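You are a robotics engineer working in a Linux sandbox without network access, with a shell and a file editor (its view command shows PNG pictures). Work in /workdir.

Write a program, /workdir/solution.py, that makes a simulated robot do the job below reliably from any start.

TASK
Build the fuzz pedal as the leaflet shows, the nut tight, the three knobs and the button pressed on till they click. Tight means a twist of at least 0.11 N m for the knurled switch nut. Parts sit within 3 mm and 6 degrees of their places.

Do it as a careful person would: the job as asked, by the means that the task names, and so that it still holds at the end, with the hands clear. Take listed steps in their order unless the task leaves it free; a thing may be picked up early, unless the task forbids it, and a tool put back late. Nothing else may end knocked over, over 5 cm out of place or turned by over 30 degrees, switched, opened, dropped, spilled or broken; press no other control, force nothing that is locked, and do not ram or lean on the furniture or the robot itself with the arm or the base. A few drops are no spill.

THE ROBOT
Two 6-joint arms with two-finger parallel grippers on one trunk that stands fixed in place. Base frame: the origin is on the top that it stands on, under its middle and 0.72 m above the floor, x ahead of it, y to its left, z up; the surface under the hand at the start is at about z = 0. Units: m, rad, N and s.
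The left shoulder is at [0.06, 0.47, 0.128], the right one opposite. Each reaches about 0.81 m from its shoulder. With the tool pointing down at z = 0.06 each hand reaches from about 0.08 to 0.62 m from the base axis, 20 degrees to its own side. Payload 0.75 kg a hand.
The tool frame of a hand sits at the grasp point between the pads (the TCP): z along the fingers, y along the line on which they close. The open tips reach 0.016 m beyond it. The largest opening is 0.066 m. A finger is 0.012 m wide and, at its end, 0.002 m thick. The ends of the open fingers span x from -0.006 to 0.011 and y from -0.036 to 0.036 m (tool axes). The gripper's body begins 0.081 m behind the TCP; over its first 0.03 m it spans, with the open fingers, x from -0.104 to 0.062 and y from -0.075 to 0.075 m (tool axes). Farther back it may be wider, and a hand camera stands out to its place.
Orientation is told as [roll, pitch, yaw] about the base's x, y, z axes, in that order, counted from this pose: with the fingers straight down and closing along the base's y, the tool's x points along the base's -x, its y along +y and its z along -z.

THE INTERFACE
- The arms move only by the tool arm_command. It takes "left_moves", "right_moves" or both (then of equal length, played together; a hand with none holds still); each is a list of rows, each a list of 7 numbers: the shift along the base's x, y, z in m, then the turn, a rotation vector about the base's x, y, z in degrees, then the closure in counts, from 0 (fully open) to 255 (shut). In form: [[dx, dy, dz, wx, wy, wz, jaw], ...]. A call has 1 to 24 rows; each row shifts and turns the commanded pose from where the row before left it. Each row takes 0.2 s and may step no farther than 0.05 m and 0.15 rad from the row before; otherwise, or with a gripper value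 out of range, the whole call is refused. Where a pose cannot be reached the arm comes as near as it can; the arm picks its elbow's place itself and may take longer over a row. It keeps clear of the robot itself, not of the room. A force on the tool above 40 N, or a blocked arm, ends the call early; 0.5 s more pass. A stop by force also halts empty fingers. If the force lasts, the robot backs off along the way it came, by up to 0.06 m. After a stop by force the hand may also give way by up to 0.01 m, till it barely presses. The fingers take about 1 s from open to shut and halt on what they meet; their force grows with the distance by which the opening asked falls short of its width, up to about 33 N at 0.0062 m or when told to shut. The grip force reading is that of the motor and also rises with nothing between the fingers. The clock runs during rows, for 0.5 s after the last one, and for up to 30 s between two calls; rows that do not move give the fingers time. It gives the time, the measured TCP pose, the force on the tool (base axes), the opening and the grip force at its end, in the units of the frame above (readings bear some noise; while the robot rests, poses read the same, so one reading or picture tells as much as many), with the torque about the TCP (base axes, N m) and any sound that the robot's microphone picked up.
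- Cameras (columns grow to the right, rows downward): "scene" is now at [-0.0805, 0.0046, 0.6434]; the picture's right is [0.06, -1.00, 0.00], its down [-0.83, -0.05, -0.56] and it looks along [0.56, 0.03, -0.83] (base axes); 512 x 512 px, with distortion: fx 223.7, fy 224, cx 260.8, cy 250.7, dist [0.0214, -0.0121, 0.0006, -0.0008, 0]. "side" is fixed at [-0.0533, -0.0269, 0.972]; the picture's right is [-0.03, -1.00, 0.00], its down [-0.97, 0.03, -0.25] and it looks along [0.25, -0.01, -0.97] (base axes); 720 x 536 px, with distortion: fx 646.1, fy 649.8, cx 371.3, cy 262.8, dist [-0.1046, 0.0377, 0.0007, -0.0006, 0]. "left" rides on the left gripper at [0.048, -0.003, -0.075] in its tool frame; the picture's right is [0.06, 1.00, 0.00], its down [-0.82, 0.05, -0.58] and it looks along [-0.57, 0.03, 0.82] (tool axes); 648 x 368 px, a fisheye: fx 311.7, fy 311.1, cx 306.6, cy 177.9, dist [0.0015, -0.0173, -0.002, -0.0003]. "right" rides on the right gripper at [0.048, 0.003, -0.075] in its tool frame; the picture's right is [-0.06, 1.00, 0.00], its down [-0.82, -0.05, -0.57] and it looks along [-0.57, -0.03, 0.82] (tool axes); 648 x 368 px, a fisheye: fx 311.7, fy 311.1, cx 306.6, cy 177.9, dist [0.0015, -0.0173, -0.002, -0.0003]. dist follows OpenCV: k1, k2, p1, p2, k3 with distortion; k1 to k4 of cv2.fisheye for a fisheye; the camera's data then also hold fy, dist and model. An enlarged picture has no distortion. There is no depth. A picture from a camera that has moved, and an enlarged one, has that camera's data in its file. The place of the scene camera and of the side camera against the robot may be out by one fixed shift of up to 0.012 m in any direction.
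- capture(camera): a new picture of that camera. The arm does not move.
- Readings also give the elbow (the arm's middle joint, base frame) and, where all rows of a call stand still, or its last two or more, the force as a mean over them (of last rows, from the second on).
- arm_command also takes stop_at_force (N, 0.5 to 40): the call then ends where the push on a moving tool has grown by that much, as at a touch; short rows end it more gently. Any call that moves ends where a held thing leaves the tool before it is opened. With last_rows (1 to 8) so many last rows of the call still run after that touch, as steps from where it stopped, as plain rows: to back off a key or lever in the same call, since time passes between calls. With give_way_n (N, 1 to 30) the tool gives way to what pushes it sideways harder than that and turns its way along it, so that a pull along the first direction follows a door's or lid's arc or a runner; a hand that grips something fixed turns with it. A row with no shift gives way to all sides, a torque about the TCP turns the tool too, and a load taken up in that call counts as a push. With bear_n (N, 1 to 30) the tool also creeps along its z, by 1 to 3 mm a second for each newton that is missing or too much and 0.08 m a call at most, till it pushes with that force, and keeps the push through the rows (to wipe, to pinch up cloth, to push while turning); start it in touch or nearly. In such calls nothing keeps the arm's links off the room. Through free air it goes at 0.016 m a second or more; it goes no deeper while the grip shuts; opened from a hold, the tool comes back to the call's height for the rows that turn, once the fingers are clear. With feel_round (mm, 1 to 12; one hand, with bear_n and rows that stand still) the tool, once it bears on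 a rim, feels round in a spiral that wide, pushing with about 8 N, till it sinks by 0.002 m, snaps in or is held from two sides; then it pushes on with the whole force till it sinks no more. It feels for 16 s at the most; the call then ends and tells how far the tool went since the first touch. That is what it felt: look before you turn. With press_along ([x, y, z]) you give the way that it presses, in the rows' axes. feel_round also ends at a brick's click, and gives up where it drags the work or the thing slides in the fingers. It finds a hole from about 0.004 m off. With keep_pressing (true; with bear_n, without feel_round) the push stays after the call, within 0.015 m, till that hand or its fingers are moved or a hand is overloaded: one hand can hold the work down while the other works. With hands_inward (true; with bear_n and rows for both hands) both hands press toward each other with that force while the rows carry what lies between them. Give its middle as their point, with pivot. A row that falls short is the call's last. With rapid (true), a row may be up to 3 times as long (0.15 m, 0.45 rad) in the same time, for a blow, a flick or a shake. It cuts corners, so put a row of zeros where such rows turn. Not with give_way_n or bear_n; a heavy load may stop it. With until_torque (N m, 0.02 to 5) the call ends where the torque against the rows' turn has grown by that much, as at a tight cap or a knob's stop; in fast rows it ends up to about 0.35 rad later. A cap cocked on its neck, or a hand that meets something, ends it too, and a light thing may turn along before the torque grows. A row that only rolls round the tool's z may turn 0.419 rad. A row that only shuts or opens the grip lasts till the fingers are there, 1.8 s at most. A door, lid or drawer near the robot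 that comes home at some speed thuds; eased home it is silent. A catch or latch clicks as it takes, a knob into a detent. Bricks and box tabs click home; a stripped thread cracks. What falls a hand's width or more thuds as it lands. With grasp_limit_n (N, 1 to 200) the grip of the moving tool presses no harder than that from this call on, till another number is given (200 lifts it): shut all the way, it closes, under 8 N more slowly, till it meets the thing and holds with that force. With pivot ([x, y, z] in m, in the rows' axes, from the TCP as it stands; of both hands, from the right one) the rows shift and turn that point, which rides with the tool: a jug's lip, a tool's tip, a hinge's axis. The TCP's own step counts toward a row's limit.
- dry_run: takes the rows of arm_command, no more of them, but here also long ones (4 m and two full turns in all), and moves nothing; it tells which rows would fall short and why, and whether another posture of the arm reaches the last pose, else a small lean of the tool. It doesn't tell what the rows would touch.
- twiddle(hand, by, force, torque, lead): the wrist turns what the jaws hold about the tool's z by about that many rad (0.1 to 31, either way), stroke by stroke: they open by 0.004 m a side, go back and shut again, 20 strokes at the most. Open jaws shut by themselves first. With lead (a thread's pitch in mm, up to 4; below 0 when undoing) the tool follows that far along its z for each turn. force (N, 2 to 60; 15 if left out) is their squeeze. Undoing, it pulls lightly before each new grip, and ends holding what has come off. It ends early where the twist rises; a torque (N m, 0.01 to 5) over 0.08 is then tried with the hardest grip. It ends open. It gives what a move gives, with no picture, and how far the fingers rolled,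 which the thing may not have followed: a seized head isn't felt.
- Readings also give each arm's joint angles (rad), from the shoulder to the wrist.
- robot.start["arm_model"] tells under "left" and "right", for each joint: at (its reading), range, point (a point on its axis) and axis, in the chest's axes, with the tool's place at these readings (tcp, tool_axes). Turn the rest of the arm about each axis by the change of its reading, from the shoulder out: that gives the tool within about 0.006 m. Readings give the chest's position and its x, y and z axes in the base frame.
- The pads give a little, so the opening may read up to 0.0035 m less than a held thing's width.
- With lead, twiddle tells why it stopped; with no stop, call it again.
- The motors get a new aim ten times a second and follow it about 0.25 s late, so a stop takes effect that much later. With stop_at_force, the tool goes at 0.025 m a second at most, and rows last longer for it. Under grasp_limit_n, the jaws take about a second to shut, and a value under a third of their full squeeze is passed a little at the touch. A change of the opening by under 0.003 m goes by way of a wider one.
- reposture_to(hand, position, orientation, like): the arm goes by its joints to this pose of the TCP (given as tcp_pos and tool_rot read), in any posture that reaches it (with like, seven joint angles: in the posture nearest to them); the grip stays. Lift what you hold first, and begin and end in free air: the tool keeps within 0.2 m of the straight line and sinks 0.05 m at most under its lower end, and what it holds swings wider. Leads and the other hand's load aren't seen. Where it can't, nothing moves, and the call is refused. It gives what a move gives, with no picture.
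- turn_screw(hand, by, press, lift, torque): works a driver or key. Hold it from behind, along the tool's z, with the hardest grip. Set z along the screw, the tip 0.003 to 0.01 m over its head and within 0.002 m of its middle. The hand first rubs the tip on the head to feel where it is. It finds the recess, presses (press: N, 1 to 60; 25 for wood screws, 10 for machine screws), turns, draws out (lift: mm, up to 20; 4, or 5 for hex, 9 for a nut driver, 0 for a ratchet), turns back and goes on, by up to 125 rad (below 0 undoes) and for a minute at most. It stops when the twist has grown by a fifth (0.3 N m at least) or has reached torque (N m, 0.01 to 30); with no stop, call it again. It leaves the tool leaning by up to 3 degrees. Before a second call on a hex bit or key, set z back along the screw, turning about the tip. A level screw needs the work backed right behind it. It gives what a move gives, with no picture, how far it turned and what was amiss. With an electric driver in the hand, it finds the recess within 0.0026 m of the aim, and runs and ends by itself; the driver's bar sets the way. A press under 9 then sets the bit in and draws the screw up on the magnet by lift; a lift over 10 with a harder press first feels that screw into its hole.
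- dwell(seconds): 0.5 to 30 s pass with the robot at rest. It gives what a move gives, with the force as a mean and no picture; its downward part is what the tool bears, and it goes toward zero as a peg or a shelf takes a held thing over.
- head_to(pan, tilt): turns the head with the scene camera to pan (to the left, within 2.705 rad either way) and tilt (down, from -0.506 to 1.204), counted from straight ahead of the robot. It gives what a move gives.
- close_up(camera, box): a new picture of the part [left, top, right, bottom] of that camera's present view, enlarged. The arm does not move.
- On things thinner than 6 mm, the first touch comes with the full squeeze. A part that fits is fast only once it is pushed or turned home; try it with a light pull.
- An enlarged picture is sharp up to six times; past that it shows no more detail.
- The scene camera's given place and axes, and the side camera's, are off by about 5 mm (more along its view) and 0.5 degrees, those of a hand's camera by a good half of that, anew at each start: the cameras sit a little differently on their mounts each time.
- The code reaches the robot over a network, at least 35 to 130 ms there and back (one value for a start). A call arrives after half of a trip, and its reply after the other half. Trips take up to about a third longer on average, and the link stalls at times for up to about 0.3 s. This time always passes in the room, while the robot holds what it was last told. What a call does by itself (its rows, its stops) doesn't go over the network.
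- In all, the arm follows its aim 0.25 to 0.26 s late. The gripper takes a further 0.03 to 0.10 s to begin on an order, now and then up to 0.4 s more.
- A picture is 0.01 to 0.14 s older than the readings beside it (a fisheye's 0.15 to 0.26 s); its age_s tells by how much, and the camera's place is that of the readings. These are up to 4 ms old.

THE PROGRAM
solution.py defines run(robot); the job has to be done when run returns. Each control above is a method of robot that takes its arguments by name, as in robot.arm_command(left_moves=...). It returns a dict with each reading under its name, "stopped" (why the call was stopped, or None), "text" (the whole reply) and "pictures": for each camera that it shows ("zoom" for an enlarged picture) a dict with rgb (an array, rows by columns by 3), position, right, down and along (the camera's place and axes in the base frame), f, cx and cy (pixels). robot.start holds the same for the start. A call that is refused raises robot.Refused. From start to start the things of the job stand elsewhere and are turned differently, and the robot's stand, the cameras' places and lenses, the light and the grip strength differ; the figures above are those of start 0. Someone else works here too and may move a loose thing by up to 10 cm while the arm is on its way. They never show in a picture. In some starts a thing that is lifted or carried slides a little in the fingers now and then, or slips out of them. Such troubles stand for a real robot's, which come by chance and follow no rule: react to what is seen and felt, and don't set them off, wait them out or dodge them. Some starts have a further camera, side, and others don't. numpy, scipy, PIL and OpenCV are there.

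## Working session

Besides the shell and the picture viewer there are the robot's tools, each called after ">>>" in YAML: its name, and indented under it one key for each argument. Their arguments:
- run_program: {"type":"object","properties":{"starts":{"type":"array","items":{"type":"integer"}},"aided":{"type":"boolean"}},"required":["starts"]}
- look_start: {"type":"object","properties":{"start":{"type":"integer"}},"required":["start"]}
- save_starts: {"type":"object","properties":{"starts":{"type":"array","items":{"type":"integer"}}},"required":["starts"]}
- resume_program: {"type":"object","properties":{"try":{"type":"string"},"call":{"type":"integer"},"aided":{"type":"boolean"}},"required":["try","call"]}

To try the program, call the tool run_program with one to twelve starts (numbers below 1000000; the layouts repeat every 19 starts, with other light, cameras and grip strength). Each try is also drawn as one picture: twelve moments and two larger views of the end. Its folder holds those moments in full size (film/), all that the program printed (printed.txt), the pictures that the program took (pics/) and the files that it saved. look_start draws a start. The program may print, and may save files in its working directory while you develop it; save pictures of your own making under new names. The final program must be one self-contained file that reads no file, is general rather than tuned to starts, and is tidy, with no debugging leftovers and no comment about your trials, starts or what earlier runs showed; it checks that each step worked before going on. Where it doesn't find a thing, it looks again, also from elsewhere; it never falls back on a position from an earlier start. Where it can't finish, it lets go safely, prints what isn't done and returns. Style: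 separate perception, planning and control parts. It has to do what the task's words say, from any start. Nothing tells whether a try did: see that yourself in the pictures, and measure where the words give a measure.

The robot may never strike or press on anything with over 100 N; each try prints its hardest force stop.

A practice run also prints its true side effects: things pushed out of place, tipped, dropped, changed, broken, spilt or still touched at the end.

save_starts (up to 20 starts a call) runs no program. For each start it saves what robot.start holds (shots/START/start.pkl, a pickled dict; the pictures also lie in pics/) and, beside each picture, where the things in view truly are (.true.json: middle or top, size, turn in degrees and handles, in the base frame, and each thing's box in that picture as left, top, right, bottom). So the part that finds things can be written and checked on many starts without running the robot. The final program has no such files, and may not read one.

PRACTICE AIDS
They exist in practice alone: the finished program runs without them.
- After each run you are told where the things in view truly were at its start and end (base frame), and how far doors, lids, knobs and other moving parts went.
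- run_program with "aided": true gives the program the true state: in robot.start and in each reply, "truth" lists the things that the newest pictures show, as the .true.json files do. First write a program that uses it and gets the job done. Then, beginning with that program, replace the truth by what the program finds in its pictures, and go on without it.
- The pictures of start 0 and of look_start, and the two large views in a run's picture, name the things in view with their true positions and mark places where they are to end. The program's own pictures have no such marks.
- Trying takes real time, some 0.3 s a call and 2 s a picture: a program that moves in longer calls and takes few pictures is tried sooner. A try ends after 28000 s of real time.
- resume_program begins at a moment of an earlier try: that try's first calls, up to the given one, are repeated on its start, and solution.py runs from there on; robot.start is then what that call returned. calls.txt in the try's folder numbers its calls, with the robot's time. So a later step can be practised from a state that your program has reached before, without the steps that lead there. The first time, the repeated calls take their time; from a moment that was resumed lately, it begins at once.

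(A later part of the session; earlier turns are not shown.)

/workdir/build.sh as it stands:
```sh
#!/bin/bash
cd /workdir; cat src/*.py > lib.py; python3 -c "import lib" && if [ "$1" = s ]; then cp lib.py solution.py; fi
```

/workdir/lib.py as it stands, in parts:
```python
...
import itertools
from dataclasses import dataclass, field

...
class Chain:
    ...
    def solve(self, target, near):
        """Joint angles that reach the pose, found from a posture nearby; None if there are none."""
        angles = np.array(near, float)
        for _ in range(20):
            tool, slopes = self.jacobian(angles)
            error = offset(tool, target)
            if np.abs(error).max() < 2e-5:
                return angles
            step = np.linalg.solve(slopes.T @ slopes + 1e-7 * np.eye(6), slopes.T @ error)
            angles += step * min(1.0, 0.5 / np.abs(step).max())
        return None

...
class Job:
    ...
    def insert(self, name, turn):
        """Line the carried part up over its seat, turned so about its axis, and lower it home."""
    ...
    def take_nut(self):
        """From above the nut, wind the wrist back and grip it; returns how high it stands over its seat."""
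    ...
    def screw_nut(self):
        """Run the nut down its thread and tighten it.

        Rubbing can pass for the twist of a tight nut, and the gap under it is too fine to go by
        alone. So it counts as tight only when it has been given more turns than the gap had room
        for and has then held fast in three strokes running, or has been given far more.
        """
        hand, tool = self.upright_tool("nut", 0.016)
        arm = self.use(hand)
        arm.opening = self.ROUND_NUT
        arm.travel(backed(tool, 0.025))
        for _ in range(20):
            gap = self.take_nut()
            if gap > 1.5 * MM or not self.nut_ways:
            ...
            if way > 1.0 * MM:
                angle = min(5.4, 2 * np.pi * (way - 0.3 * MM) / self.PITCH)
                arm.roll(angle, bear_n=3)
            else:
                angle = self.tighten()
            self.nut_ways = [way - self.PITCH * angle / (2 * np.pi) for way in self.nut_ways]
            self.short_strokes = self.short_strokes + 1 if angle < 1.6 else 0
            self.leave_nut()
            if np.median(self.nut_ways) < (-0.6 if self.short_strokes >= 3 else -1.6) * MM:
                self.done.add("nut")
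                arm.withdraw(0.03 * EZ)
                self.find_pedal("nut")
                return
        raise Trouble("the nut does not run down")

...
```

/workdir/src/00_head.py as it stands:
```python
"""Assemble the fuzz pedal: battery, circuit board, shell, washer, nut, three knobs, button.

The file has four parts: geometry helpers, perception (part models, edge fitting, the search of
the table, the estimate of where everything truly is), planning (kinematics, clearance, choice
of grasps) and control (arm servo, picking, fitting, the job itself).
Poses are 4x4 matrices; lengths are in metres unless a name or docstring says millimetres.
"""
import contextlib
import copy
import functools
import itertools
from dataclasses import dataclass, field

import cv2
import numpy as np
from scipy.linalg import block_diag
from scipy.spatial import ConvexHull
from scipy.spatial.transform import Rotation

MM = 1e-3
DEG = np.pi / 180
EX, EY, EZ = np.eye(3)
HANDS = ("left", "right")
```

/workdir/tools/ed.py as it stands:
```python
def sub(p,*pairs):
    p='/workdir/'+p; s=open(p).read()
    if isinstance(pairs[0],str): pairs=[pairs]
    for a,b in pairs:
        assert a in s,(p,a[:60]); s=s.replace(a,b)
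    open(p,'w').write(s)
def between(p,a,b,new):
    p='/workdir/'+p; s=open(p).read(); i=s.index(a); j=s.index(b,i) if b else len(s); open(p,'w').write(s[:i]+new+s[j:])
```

```bash
cd /workdir && python3 - <<'E'
import sys; sys.path.insert(0,'tools')
from ed import *
sub('src/00_head.py',"import dataclass, field","import dataclass")
sub('src/80_steps.py',("(-0.6 if self.short_strokes >= 3 else -1.6)","(-0.95 if self.short_strokes >= 4 else -1.8)"),
    ("held fast in three strokes running","held fast in four strokes running"),
    ("""        for _ in range(20):
            gap = self.take_nut()""","""        for _ in range(24):
            gap = self.take_nut()"""))
E
./build.sh s && cmp lib.py solution.py && wc -l solution.py && cp solution.py keep/solution_052.py && rm -rf keep/src_052 && cp -r src keep/src_052 && cd /tmp && python3 -c "
import runpy; m=runpy.run_path('/workdir/solution.py'); print(m['run'])"
```

```text
2722 solution.py
<function run at 0x7f1c3ba58680>
```

>>> run_program:
  starts: [304,305,306,307,308,309,310,311,312,313,321,322]

```text
start 304: the program ran to its end; ended at 767 s after 582 calls; force stops 0; side effects: none; picture: runs/052_start304/film.png
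truly, at the start (base frame, m): pedal base middle [0.178, -0.026, 0.029], turned 69.0 degrees; block battery middle [0.26, 0.122, 0.014], turned -4.0 degrees; circuit board middle [0.121, 0.114, 0.022], turned 174.0 degrees; pedal shell middle [0.087, 0.259, 0.02], turned -113.0 degrees; nylon washer middle [0.16, -0.12, 0.017], turned -90.0 degrees; knurled switch nut middle [0.361, -0.065, 0.004], turned 97.0 degrees; footswitch button middle [0.076, 0.042, 0.006], turned 155.0 degrees; blue pedal knob middle [0.132, -0.16, 0.016], turned 103.0 degrees; red pedal knob middle [0.101, -0.262, 0.008], turned -121.0 degrees; cream pedal knob middle [0.358, 0.025, 0.008], turned -82.0 degrees; boom microphone middle [0.38, -0.17, 0.287], turned 90.0 degrees; pedal leaflet middle [0.504, -0.02, 0.133], turned -90.0 degrees; case board middle [0.205, 0.23, 0.008], turned -90.0 degrees; knob board middle [0.19, -0.175, 0.008], turned -90.0 degrees; pickup leaflet middle [0.504, 0.405, 0.133], turned -90.0 degrees
truly, at the end (base frame, m): pedal base middle [0.18, -0.026, 0.029], turned 61.0 degrees; block battery middle [0.189, -0.03, 0.014], turned 61.0 degrees; circuit board middle [0.154, -0.012, 0.028], turned 62.0 degrees; pedal shell middle [0.18, -0.027, 0.019], turned 60.0 degrees; nylon washer middle [0.214, -0.046, 0.035], turned 177.0 degrees; knurled switch nut middle [0.215, -0.045, 0.04], turned -27.0 degrees; footswitch button middle [0.215, -0.045, 0.056], turned -39.0 degrees; blue pedal knob middle [0.167, -0.019, 0.043], turned 61.0 degrees; red pedal knob middle [0.138, -0.021, 0.043], turned 62.0 degrees; cream pedal knob middle [0.153, 0.007, 0.043], turned 62.0 degrees; pickup leaflet middle [0.504, 0.405, 0.133], turned -90.0 degrees; case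 board middle [0.205, 0.23, 0.008], turned -90.0 degrees; boom microphone middle [0.38, -0.17, 0.287], turned 90.0 degrees; knob board middle [0.19, -0.175, 0.008], turned -90.0 degrees
the pedal is built

start 305: the program ran to its end; ended at 873 s after 630 calls; force stops 0; side effects: none; picture: runs/052_start305/film.png
truly, at the start (base frame, m): pedal base middle [0.199, 0.118, 0.029], turned 95.0 degrees; block battery middle [0.315, 0.347, 0.017], turned 115.0 degrees; circuit board middle [0.316, 0.164, 0.023], turned 64.0 degrees; pedal shell middle [0.42, 0.205, 0.018], turned 162.0 degrees; nylon washer middle [0.26, -0.07, 0.017], turned -90.0 degrees; knurled switch nut middle [0.256, -0.178, 0.012], turned -106.0 degrees; footswitch button middle [0.161, 0.029, 0.006], turned -105.0 degrees; blue pedal knob middle [0.301, -0.133, 0.016], turned 93.0 degrees; red pedal knob middle [0.42, 0.026, 0.008], turned -52.0 degrees; cream pedal knob middle [0.366, -0.217, 0.008], turned -128.0 degrees; boom microphone middle [0.48, -0.12, 0.287], turned 90.0 degrees; knob board middle [0.29, -0.125, 0.008], turned -90.0 degrees; pedal leaflet middle [0.604, 0.03, 0.133], turned -90.0 degrees; case board middle [0.302, 0.277, 0.008], turned -96.0 degrees; pickup leaflet middle [0.604, 0.455, 0.133], turned -90.0 degrees
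truly, at the end (base frame, m): pedal base middle [0.26, 0.009, 0.029], turned 85.0 degrees; block battery middle [0.27, 0.007, 0.014], turned 85.0 degrees; circuit board middle [0.23, 0.012, 0.028], turned 85.0 degrees; pedal shell middle [0.261, 0.009, 0.019], turned 84.0 degrees; nylon washer middle [0.299, 0.005, 0.035], turned -47.0 degrees; knurled switch nut middle [0.299, 0.005, 0.04], turned 58.0 degrees; footswitch button middle [0.299, 0.005, 0.056], turned 99.0 degrees; blue pedal knob middle [0.244, 0.01, 0.043], turned 85.0 degrees; red pedal knob middle [0.219, -0.003, 0.043], turned 85.0 degrees; cream pedal knob middle [0.222, 0.029, 0.043], turned 85.0 degrees; case board middle [0.302, 0.277, 0.008], turned -96.0 degrees; pickup leaflet middle [0.604, 0.455, 0.133], turned -90.0 degrees; knob board middle [0.291, -0.124, 0.008], turned -90.0 degrees; boom microphone middle [0.48, -0.12, 0.287], turned 90.0 degrees
the right hand is far from where it should be; trying again
the pedal is built

start 306: the program ran to its end; ended at 814 s after 646 calls; force stops 0; side effects: none; picture: runs/052_start306/film.png
truly, at the start (base frame, m): pedal base middle [0.136, -0.02, 0.029], turned -128.0 degrees; block battery middle [0.248, 0.39, 0.009], turned -175.0 degrees; circuit board middle [0.315, 0.193, 0.021], turned 90.0 degrees; pedal shell middle [0.178, 0.084, 0.014], turned 86.0 degrees; nylon washer middle [0.16, -0.12, 0.017], turned -90.0 degrees; knurled switch nut middle [0.322, 0.084, 0.004], turned -161.0 degrees; footswitch button middle [0.264, -0.07, 0.006], turned -157.0 degrees; blue pedal knob middle [0.253, -0.235, 0.016], turned 148.0 degrees; red pedal knob middle [0.233, 0.012, 0.008], turned 76.0 degrees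; cream pedal knob middle [0.145, -0.29, 0.008], turned 95.0 degrees; boom microphone middle [0.38, -0.17, 0.287], turned 16.0 degrees; knob board middle [0.19, -0.175, 0.008], turned -90.0 degrees; pedal leaflet middle [0.504, -0.02, 0.133], turned -90.0 degrees; case board middle [0.205, 0.23, 0.008], turned -90.0 degrees; pickup leaflet middle [0.504, 0.405, 0.133], turned -90.0 degrees
truly, at the end (base frame, m): pedal base middle [0.173, -0.031, 0.029], turned -6.0 degrees; block battery middle [0.173, -0.041, 0.014], turned -6.0 degrees; circuit board middle [0.177, -0.001, 0.028], turned -7.0 degrees; pedal shell middle [0.174, -0.032, 0.019], turned -8.0 degrees; nylon washer middle [0.17, -0.069, 0.035], turned 145.0 degrees; knurled switch nut middle [0.169, -0.069, 0.04], turned 120.0 degrees; footswitch button middle [0.169, -0.069, 0.056], turned -119.0 degrees; blue pedal knob middle [0.176, -0.015, 0.043], turned -7.0 degrees; red pedal knob middle [0.163, 0.011, 0.043], turned -7.0 degrees; cream pedal knob middle [0.195, 0.007, 0.043], turned -7.0 degrees; pickup leaflet middle [0.504, 0.405, 0.133], turned -90.0 degrees; case board middle [0.205, 0.23, 0.008], turned -90.0 degrees; boom microphone middle [0.38, -0.17, 0.287], turned 16.0 degrees; knob board middle [0.19, -0.176, 0.008], turned -90.0 degrees
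the pedal is built

start 307: the program ran to its end; ended at 805 s after 655 calls; force stops 0; side effects: none; picture: runs/052_start307/film.png
truly, at the start (base frame, m): pedal base middle [0.137, -0.039, 0.029], turned -35.0 degrees; block battery middle [0.3, 0.326, 0.009], turned -52.0 degrees; circuit board middle [0.226, 0.093, 0.025], turned -131.0 degrees; pedal shell middle [0.38, 0.187, 0.022], turned 93.0 degrees; nylon washer middle [0.26, -0.17, 0.017], turned -90.0 degrees; knurled switch nut middle [0.302, 0.014, 0.004], turned 112.0 degrees; footswitch button middle [0.279, -0.1, 0.006], turned -159.0 degrees; blue pedal knob middle [0.358, -0.13, 0.008], turned 150.0 degrees; red pedal knob middle [0.441, -0.08, 0.008], turned 166.0 degrees; cream pedal knob middle [0.396, -0.101, 0.008], turned -12.0 degrees; boom microphone middle [0.48, -0.22, 0.287], turned 90.0 degrees; case board middle [0.305, 0.18, 0.008], turned -90.0 degrees; knob board middle [0.29, -0.225, 0.008], turned -90.0 degrees; pedal leaflet middle [0.604, -0.07, 0.133], turned -90.0 degrees; pickup leaflet middle [0.604, 0.355, 0.133], turned -90.0 degrees
truly, at the end (base frame, m): pedal base middle [0.212, 0.006, 0.029], turned 51.0 degrees; block battery middle [0.22, 0.0, 0.014], turned 51.0 degrees; circuit board middle [0.189, 0.026, 0.028], turned 49.0 degrees; pedal shell middle [0.213, 0.006, 0.019], turned 48.0 degrees; nylon washer middle [0.242, -0.018, 0.035], turned 92.0 degrees; knurled switch nut middle [0.242, -0.019, 0.04], turned -38.0 degrees; footswitch button middle [0.242, -0.019, 0.056], turned -110.0 degrees; blue pedal knob middle [0.2, 0.016, 0.043], turned 49.0 degrees; red pedal knob middle [0.171, 0.02, 0.043], turned 49.0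 degrees; cream pedal knob middle [0.192, 0.044, 0.043], turned 49.0 degrees; knob board middle [0.29, -0.225, 0.008], turned -90.0 degrees; boom microphone middle [0.48, -0.22, 0.287], turned 90.0 degrees; case board middle [0.305, 0.18, 0.008], turned -90.0 degrees; pickup leaflet middle [0.604, 0.355, 0.133], turned -90.0 degrees
the pedal is built

start 308: the program ran to its end; ended at 841 s after 627 calls; force stops 0; side effects: none; picture: runs/052_start308/film.png
truly, at the start (base frame, m): pedal base middle [0.218, 0.029, 0.029], turned -70.0 degrees; block battery middle [0.22, 0.138, 0.014], turned 16.0 degrees; circuit board middle [0.379, 0.333, 0.025], turned -140.0 degrees; pedal shell middle [0.422, 0.018, 0.014], turned -148.0 degrees; nylon washer middle [0.26, -0.12, 0.017], turned -90.0 degrees; knurled switch nut middle [0.229, -0.182, 0.012], turned 142.0 degrees; footswitch button middle [0.232, -0.308, 0.006], turned -144.0 degrees; blue pedal knob middle [0.207, -0.058, 0.008], turned -53.0 degrees; red pedal knob middle [0.48, -0.282, 0.008], turned -13.0 degrees; cream pedal knob middle [0.418, -0.236, 0.008], turned 72.0 degrees; boom microphone middle [0.48, -0.17, 0.287], turned 90.0 degrees; case board middle [0.323, 0.234, 0.008], turned -92.0 degrees; knob board middle [0.29, -0.175, 0.008], turned -90.0 degrees; pedal leaflet middle [0.604, -0.02, 0.133], turned -90.0 degrees; pickup leaflet middle [0.604, 0.405, 0.133], turned -90.0 degrees
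truly, at the end (base frame, m): pedal base middle [0.217, 0.006, 0.029], turned -122.0 degrees; block battery middle [0.208, 0.01, 0.014], turned -122.0 degrees; circuit board middle [0.242, -0.011, 0.028], turned -124.0 degrees; pedal shell middle [0.216, 0.005, 0.019], turned -124.0 degrees; nylon washer middle [0.184, 0.026, 0.035], turned 66.0 degrees; knurled switch nut middle [0.184, 0.027, 0.04], turned 135.0 degrees; footswitch button middle [0.184, 0.027, 0.056], turned -88.0 degrees; blue pedal knob middle [0.23, -0.003, 0.043], turned -124.0 degrees; red pedal knob middle [0.259, -0.003, 0.043], turned -124.0 degrees; cream pedal knob middle [0.241, -0.029, 0.043], turned -124.0 degrees; case board middle [0.323, 0.234, 0.008], turned -92.0 degrees; knob board middle [0.29, -0.175, 0.008], turned -90.0 degrees; pickup leaflet middle [0.604, 0.405, 0.133], turned -90.0 degrees; boom microphone middle [0.48, -0.17, 0.287], turned 90.0 degrees
the left hand was stopped in row 7 (left hand): the held thing left the tool; the commanded pose is now the measured one; trying again
the circuit board has left the fingers
the pedal is built

start 309: the program ran to its end; ended at 802 s after 654 calls; force stops 0; side effects: none; picture: runs/052_start309/film.png
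truly, at the start (base frame, m): pedal base middle [0.158, 0.067, 0.029], turned 103.0 degrees; block battery middle [0.158, 0.26, 0.015], turned -31.0 degrees; circuit board middle [0.306, 0.436, 0.017], turned 84.0 degrees; pedal shell middle [0.355, 0.174, 0.014], turned -51.0 degrees; nylon washer middle [0.21, -0.07, 0.017], turned -90.0 degrees; knurled switch nut middle [0.237, -0.308, 0.004], turned 110.0 degrees; footswitch button middle [0.38, -0.112, 0.006], turned 159.0 degrees; blue pedal knob middle [0.281, -0.253, 0.008], turned 70.0 degrees; red pedal knob middle [0.154, -0.118, 0.008], turned 124.0 degrees; cream pedal knob middle [0.249, -0.045, 0.016], turned -81.0 degrees; boom microphone middle [0.43, -0.12, 0.287], turned 90.0 degrees; knob board middle [0.24, -0.125, 0.008], turned -90.0 degrees; pedal leaflet middle [0.554, 0.03, 0.133], turned -90.0 degrees; case board middle [0.252, 0.302, 0.008], turned -85.0 degrees; pickup leaflet middle [0.554, 0.455, 0.133], turned -90.0 degrees
truly, at the end (base frame, m): pedal base middle [0.172, 0.032, 0.029], turned 86.0 degrees; block battery middle [0.182, 0.031, 0.014], turned 86.0 degrees; circuit board middle [0.142, 0.035, 0.028], turned 85.0 degrees; pedal shell middle [0.172, 0.033, 0.019], turned 85.0 degrees; nylon washer middle [0.211, 0.029, 0.035], turned -15.0 degrees; knurled switch nut middle [0.211, 0.03, 0.04], turned 29.0 degrees; footswitch button middle [0.211, 0.03, 0.056], turned -146.0 degrees; blue pedal knob middle [0.156, 0.034, 0.043], turned 84.0 degrees; red pedal knob middle [0.131, 0.02, 0.043], turned 85.0 degrees; cream pedal knob middle [0.134, 0.052, 0.043], turned 84.0 degrees; case board middle [0.253, 0.305, 0.008], turned -85.0 degrees; pickup leaflet middle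 [0.554, 0.455, 0.133], turned -90.0 degrees; boom microphone middle [0.43, -0.12, 0.287], turned 90.0 degrees; knob board middle [0.24, -0.125, 0.008], turned -90.0 degrees
the pedal is built

start 310: the program ran to its end; ended at 863 s after 641 calls; force stops 0; side effects: none; picture: runs/052_start310/film.png
truly, at the start (base frame, m): pedal base middle [0.326, 0.065, 0.029], turned 138.0 degrees; block battery middle [0.131, 0.06, 0.009], turned 62.0 degrees; circuit board middle [0.304, 0.207, 0.025], turned -75.0 degrees; pedal shell middle [0.291, 0.361, 0.022], turned -26.0 degrees; nylon washer middle [0.26, -0.07, 0.017], turned -90.0 degrees; knurled switch nut middle [0.466, 0.084, 0.004], turned 133.0 degrees; footswitch button middle [0.433, -0.031, 0.006], turned -133.0 degrees; blue pedal knob middle [0.369, -0.029, 0.008], turned -40.0 degrees; red pedal knob middle [0.215, -0.264, 0.008], turned -27.0 degrees; cream pedal knob middle [0.397, -0.098, 0.008], turned 55.0 degrees; boom microphone middle [0.48, -0.12, 0.287], turned 90.0 degrees; knob board middle [0.29, -0.125, 0.008], turned -90.0 degrees; case board middle [0.353, 0.292, 0.008], turned -87.0 degrees; pedal leaflet middle [0.604, 0.03, 0.133], turned -90.0 degrees; pickup leaflet middle [0.604, 0.455, 0.133], turned -90.0 degrees
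truly, at the end (base frame, m): pedal base middle [0.179, 0.004, 0.029], turned 147.0 degrees; block battery middle [0.184, 0.012, 0.014], turned 147.0 degrees; circuit board middle [0.162, -0.02, 0.028], turned 147.0 degrees; pedal shell middle [0.178, 0.005, 0.019], turned 145.0 degrees; nylon washer middle [0.201, 0.036, 0.035], turned 33.0 degrees; knurled switch nut middle [0.2, 0.037, 0.04], turned 17.0 degrees; footswitch button middle [0.2, 0.037, 0.056], turned -93.0 degrees; blue pedal knob middle [0.17, -0.008, 0.043], turned 146.0 degrees; red pedal knob middle [0.17, -0.037, 0.043], turned 147.0 degrees; cream pedal knob middle [0.143, -0.02, 0.043], turned 147.0 degrees; case board middle [0.353, 0.292, 0.008], turned -87.0 degrees; pickup leaflet middle [0.604, 0.455, 0.133], turned -90.0 degrees; knob board middle [0.29, -0.125, 0.008], turned -90.0 degrees; boom microphone middle [0.48, -0.12, 0.287], turned 90.0 degrees
the circuit board is not where it was seen; trying again
the pedal is built

start 311: the program ran to its end; ended at 804 s after 621 calls; force stops 0; side effects: none; picture: runs/052_start311/film.png
truly, at the start (base frame, m): pedal base middle [0.178, 0.052, 0.029], turned 90.0 degrees; block battery middle [0.088, 0.135, 0.009], turned -50.0 degrees; circuit board middle [0.408, 0.085, 0.017], turned -43.0 degrees; pedal shell middle [0.386, 0.374, 0.022], turned 46.0 degrees; nylon washer middle [0.26, -0.07, 0.017], turned -90.0 degrees; knurled switch nut middle [0.348, 0.004, 0.004], turned -123.0 degrees; footswitch button middle [0.363, -0.078, 0.011], turned 101.0 degrees; blue pedal knob middle [0.202, -0.136, 0.008], turned 125.0 degrees; red pedal knob middle [0.212, 0.119, 0.008], turned -166.0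 degrees; cream pedal knob middle [0.297, -0.262, 0.008], turned 99.0 degrees; boom microphone middle [0.48, -0.12, 0.287], turned 90.0 degrees; knob board middle [0.29, -0.125, 0.008], turned -90.0 degrees; case board middle [0.345, 0.278, 0.008], turned -110.0 degrees; pedal leaflet middle [0.604, 0.03, 0.133], turned -90.0 degrees; pickup leaflet middle [0.604, 0.455, 0.133], turned -90.0 degrees
truly, at the end (base frame, m): pedal base middle [0.179, 0.046, 0.029], turned 86.0 degrees; block battery middle [0.189, 0.045, 0.014], turned 86.0 degrees; circuit board middle [0.149, 0.049, 0.028], turned 84.0 degrees; pedal shell middle [0.179, 0.047, 0.019], turned 84.0 degrees; nylon washer middle [0.218, 0.043, 0.035], turned 153.0 degrees; knurled switch nut middle [0.218, 0.044, 0.04], turned 106.0 degrees; footswitch button middle [0.218, 0.044, 0.056], turned -157.0 degrees; blue pedal knob middle [0.163, 0.048, 0.043], turned 85.0 degrees; red pedal knob middle [0.138, 0.034, 0.043], turned 84.0 degrees; cream pedal knob middle [0.141, 0.066, 0.043], turned 85.0 degrees; case board middle [0.345, 0.278, 0.008], turned -110.0 degrees; pickup leaflet middle [0.604, 0.455, 0.133], turned -90.0 degrees; knob board middle [0.289, -0.125, 0.008], turned -90.0 degrees; boom microphone middle [0.48, -0.12, 0.287], turned 90.0 degrees
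the circuit board is not where it was seen; trying again
the pedal is built

start 312: the program ran to its end; ended at 827 s after 642 calls; force stops 0; side effects: none; picture: runs/052_start312/film.png
truly, at the start (base frame, m): pedal base middle [0.314, 0.055, 0.029], turned -152.0 degrees; block battery middle [0.104, 0.095, 0.009], turned -155.0 degrees; circuit board middle [0.192, 0.108, 0.017], turned 180.0 degrees; pedal shell middle [0.273, 0.262, 0.022], turned 115.0 degrees; nylon washer middle [0.26, -0.07, 0.017], turned -90.0 degrees; knurled switch nut middle [0.228, 0.017, 0.004], turned 165.0 degrees; footswitch button middle [0.213, -0.254, 0.006], turned -121.0 degrees; blue pedal knob middle [0.327, -0.137, 0.016], turned 60.0 degrees; red pedal knob middle [0.457, -0.082, 0.008], turned -104.0 degrees; cream pedal knob middle [0.403, 0.027, 0.008], turned -77.0 degrees; boom microphone middle [0.48, -0.12, 0.287], turned 90.0 degrees; knob board middle [0.29, -0.125, 0.008], turned -90.0 degrees; case board middle [0.358, 0.251, 0.008], turned -103.0 degrees; pedal leaflet middle [0.604, 0.03, 0.133], turned -90.0 degrees
truly, at the end (base frame, m): pedal base middle [0.177, 0.002, 0.029], turned 168.0 degrees; block battery middle [0.178, 0.011, 0.014], turned 169.0 degrees; circuit board middle [0.17, -0.028, 0.028], turned 168.0 degrees; pedal shell middle [0.177, 0.001, 0.019], turned 168.0 degrees; nylon washer middle [0.185, 0.039, 0.035], turned 20.0 degrees; knurled switch nut middle [0.185, 0.04, 0.04], turned -26.0 degrees; footswitch button middle [0.185, 0.04, 0.056], turned -119.0 degrees; blue pedal knob middle [0.173, -0.014, 0.043], turned 168.0 degrees; red pedal knob middle [0.184, -0.041, 0.043], turned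 168.0 degrees; cream pedal knob middle [0.153, -0.035, 0.043], turned 168.0 degrees; case board middle [0.358, 0.251, 0.008], turned -103.0 degrees; pickup leaflet middle [0.604, 0.455, 0.133], turned -90.0 degrees; knob board middle [0.29, -0.126, 0.008], turned -90.0 degrees; boom microphone middle [0.48, -0.12, 0.287], turned 90.0 degrees
the left hand was stopped in row 7 (left hand): the held thing left the tool; the commanded pose is now the measured one; trying again
the shell has left the fingers
the pedal is built

start 313: the program ran to its end; ended at 844 s after 681 calls; force stops 0; side effects: none; picture: runs/052_start313/film.png
truly, at the start (base frame, m): pedal base middle [0.268, 0.052, 0.029], turned -17.0 degrees; block battery middle [0.299, 0.275, 0.017], turned 43.0 degrees; circuit board middle [0.427, 0.071, 0.017], turned -94.0 degrees; pedal shell middle [0.429, 0.226, 0.019], turned -34.0 degrees; nylon washer middle [0.26, -0.07, 0.017], turned -90.0 degrees; knurled switch nut middle [0.42, -0.097, 0.004], turned -111.0 degrees; footswitch button middle [0.406, -0.011, 0.006], turned 7.0 degrees; blue pedal knob middle [0.361, -0.257, 0.008], turned 50.0 degrees; red pedal knob middle [0.207, -0.053, 0.008], turned -19.0 degrees; cream pedal knob middle [0.231, -0.275, 0.008], turned -159.0 degrees; boom microphone middle [0.48, -0.12, 0.287], turned 90.0 degrees; knob board middle [0.29, -0.125, 0.008], turned -90.0 degrees; case board middle [0.325, 0.276, 0.008], turned -124.0 degrees; pedal leaflet middle [0.604, 0.03, 0.133], turned -90.0 degrees; pickup leaflet middle [0.604, 0.455, 0.133], turned -90.0 degrees
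truly, at the end (base frame, m): pedal base middle [0.186, 0.031, 0.029], turned 89.0 degrees; block battery middle [0.196, 0.031, 0.014], turned 89.0 degrees; circuit board middle [0.156, 0.032, 0.028], turned 89.0 degrees; pedal shell middle [0.186, 0.032, 0.019], turned 88.0 degrees; nylon washer middle [0.226, 0.03, 0.035], turned 27.0 degrees; knurled switch nut middle [0.225, 0.031, 0.04], turned -166.0 degrees; footswitch button middle [0.225, 0.031, 0.056], turned 36.0 degrees; blue pedal knob middle [0.17, 0.032, 0.043], turned 89.0 degrees; red pedal knob middle [0.146, 0.017, 0.043], turned 88.0 degrees; cream pedal knob middle [0.147, 0.048, 0.043], turned 89.0 degrees; case board middle [0.325, 0.276, 0.008], turned -124.0 degrees; pickup leaflet middle [0.604, 0.455, 0.133], turned -90.0 degrees; knob board middle [0.29, -0.125, 0.008], turned -90.0 degrees; boom microphone middle [0.48, -0.12, 0.287], turned 90.0 degrees
the pedal is built

start 321: the program ran to its end; ended at 875 s after 707 calls; force stops 0; side effects: none; picture: runs/052_start321/film.png
truly, at the start (base frame, m): pedal base middle [0.155, -0.031, 0.029], turned 171.0 degrees; block battery middle [0.295, -0.105, 0.009], turned 177.0 degrees; circuit board middle [0.28, 0.096, 0.028], turned 77.0 degrees; pedal shell middle [0.118, 0.24, 0.021], turned 7.0 degrees; nylon washer middle [0.16, -0.17, 0.017], turned -90.0 degrees; knurled switch nut middle [0.236, 0.022, 0.004], turned -139.0 degrees; footswitch button middle [0.361, -0.12, 0.006], turned 121.0 degrees; blue pedal knob middle [0.171, -0.303, 0.016], turned 24.0 degrees; red pedal knob middle [0.371, -0.236, 0.008], turned 15.0 degrees; cream pedal knob middle [0.105, -0.27, 0.008], turned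 28.0 degrees; boom microphone middle [0.38, -0.22, 0.287], turned 90.0 degrees; pedal leaflet middle [0.504, -0.07, 0.133], turned -90.0 degrees; case board middle [0.211, 0.179, 0.008], turned -89.0 degrees; knob board middle [0.19, -0.225, 0.008], turned -90.0 degrees; pickup leaflet middle [0.504, 0.355, 0.133], turned -90.0 degrees
truly, at the end (base frame, m): pedal base middle [0.172, -0.006, 0.029], turned -5.0 degrees; block battery middle [0.171, -0.017, 0.014], turned -5.0 degrees; circuit board middle [0.176, 0.024, 0.028], turned -7.0 degrees; pedal shell middle [0.173, -0.006, 0.019], turned -8.0 degrees; nylon washer middle [0.168, -0.044, 0.035], turned 41.0 degrees; knurled switch nut middle [0.168, -0.045, 0.04], turned 94.0 degrees; footswitch button middle [0.168, -0.045, 0.056], turned -170.0 degrees; blue pedal knob middle [0.174, 0.01, 0.043], turned -8.0 degrees; red pedal knob middle [0.161, 0.036, 0.043], turned -7.0 degrees; cream pedal knob middle [0.193, 0.032, 0.043], turned -7.0 degrees; boom microphone middle [0.38, -0.22, 0.287], turned 90.0 degrees; pickup leaflet middle [0.504, 0.355, 0.133], turned -90.0 degrees; knob board middle [0.19, -0.225, 0.008], turned -90.0 degrees; case board middle [0.211, 0.179, 0.008], turned -89.0 degrees; pedal leaflet middle [0.504, -0.07, 0.133], turned -90.0 degrees
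the battery is not where it was seen; trying again
the battery does not sit right; taking it up again
the pedal is built

start 322: the program ran to its end; ended at 899 s after 714 calls; force stops 0; side effects: none; picture: runs/052_start322/film.png
truly, at the start (base frame, m): pedal base middle [0.344, -0.047, 0.029], turned -14.0 degrees; block battery middle [0.391, 0.081, 0.009], turned -37.0 degrees; circuit board middle [0.371, 0.182, 0.021], turned 172.0 degrees; pedal shell middle [0.301, 0.281, 0.022], turned -67.0 degrees; nylon washer middle [0.21, -0.17, 0.017], turned -90.0 degrees; knurled switch nut middle [0.183, -0.131, 0.008], turned 73.0 degrees; footswitch button middle [0.267, 0.025, 0.006], turned -67.0 degrees; blue pedal knob middle [0.224, 0.017, 0.008], turned 120.0 degrees; red pedal knob middle [0.327, -0.133, 0.008], turned 172.0 degrees; cream pedal knob middle [0.199, -0.372, 0.008], turned -132.0 degrees; boom microphone middle [0.43, -0.22, 0.287], turned 90.0 degrees; case board middle [0.255, 0.18, 0.008], turned -90.0 degrees; knob board middle [0.24, -0.225, 0.008], turned -90.0 degrees; pedal leaflet middle [0.556, -0.084, 0.133], turned -90.0 degrees; pickup leaflet middle [0.554, 0.355, 0.133], turned -90.0 degrees
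truly, at the end (base frame, m): pedal base middle [0.185, -0.05, 0.029], turned 77.0 degrees; block battery middle [0.194, -0.051, 0.014], turned 77.0 degrees; circuit board middle [0.155, -0.042, 0.028], turned 76.0 degrees; pedal shell middle [0.184, -0.049, 0.019], turned 75.0 degrees; nylon washer middle [0.223, -0.059, 0.035], turned -90.0 degrees; knurled switch nut middle [0.223, -0.059, 0.04], turned -169.0 degrees; footswitch button middle [0.223, -0.059, 0.056], turned -51.0 degrees; blue pedal knob middle [0.169, -0.046, 0.043], turned 76.0 degrees; red pedal knob middle [0.142, -0.055, 0.043], turned 76.0 degrees; cream pedal knob middle [0.15, -0.024, 0.043], turned 77.0 degrees; boom microphone middle [0.43, -0.22, 0.287], turned 90.0 degrees; knob board middle [0.24, -0.225, 0.008], turned -90.0 degrees; pickup leaflet middle [0.554, 0.355, 0.133], turned -90.0 degrees; case board middle [0.255, 0.18, 0.008], turned -90.0 degrees
the battery does not sit right; taking it up again
the pedal is built
```

```bash
cd /workdir && ls runs/052_start308 && cat > tools/endcheck.py <<'E'
import sys, numpy as np
# order: base battery board shell washer nut button blue red cream; x y yaw (mm, deg)
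NOM=dict(battery=(0,-10),board=(0,30),shell=(0,0),washer=(0,-39),nut=(0,-39),button=(0,-39),blue=(0,16),red=(-16,40),cream=(16,40))
for line in sys.stdin:
    s,*v=line.split(); v=np.array(v,float).reshape(10,3); b=v[0]; c,sn=np.cos(np.radians(b[2])),np.sin(np.radians(b[2])); out=[]
    for (n,(x,y)),p in zip(NOM.items(),v[1:]):
        d=np.hypot(p[0]-b[0]-(c*x-sn*y),p[1]-b[1]-(sn*x+c*y)); a=0 if n in('washer','nut','button') else abs((p[2]-b[2]+180)%360-180); out.append((d,a,n))
    print(s,'worst %.1f mm (%s)'%(max(out)[0],max(out)[2]),'worst turn %d deg'%max(o[1] for o in out))
E
grep -n "^SWITCH\|^SHAFTS" lib.py; python3 tools/endcheck.py <<'E'
304 180 -26 61 189 -30 61 154 -12 62 180 -27 60 214 -46 0 215 -45 0 215 -45 0 167 -19 61 138 -21 62 153 7 62
305 260 9 85 270 7 85 230 12 85 261 9 84 299 5 0 299 5 0 299 5 0 244 10 85 219 -3 85 222 29 85
306 173 -31 -6 173 -41 -6 177 -1 -7 174 -32 -8 170 -69 0 169 -69 0 169 -69 0 176 -15 -7 163 11 -7 195 7 -7
307 212 6 51 220 0 51 189 26 49 213 6 48 242 -18 0 242 -19 0 242 -19 0 200 16 49 171 20 49 192 44 49
308 217 6 -122 208 10 -122 242 -11 -124 216 5 -124 184 26 0 184 27 0 184 27 0 230 -3 -124 259 -3 -124 241 -29 -124
309 172 32 86 182 31 86 142 35 85 172 33 85 211 29 0 211 30 0 211 30 0 156 34 84 131 20 85 134 52 84
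310 179 4 147 184 12 147 162 -20 147 178 5 145 201 36 0 200 37 0 200 37 0 170 -8 146 170 -37 147 143 -20 147
311 179 46 86 189 45 86 149 49 84 179 47 84 218 43 0 218 44 0 218 44 0 163 48 85 138 34 84 141 66 85
312 177 2 168 178 11 169 170 -28 168 177 1 168 185 39 0 185 40 0 185 40 0 173 -14 168 184 -41 168 153 -35 168
313 186 31 89 196 31 89 156 32 89 186 32 88 226 30 0 225 31 0 225 31 0 170 32 89 146 17 88 147 48 89
321 172 -6 -5 171 -17 -5 176 24 -7 173 -6 -8 168 -44 0 168 -45 0 168 -45 0 174 10 -8 161 36 -7 193 32 -7
322 185 -50 77 194 -51 77 155 -42 76 184 -49 75 223 -59 0 223 -59 0 223 -59 0 169 -46 76 142 -55 76 150 -24 77
E
```

```text
calls.txt
film
film.png
pics
printed.txt
solution.py
266:SWITCH = (0, -39)
267:SHAFTS = {"red": (-16, 40), "cream": (16, 40), "blue": (0, 16)}
304 worst 1.2 mm (blue) worst turn 1 deg
305 worst 1.1 mm (battery) worst turn 1 deg
306 worst 1.9 mm (cream) worst turn 2 deg
307 worst 1.3 mm (red) worst turn 3 deg
308 worst 1.5 mm (cream) worst turn 2 deg
309 worst 1.5 mm (cream) worst turn 2 deg
310 worst 1.4 mm (blue) worst turn 2 deg
311 worst 1.5 mm (cream) worst turn 2 deg
312 worst 1.3 mm (battery) worst turn 1 deg
313 worst 1.3 mm (red) worst turn 1 deg
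321 worst 1.6 mm (red) worst turn 3 deg
322 worst 1.6 mm (red) worst turn 2 deg
```

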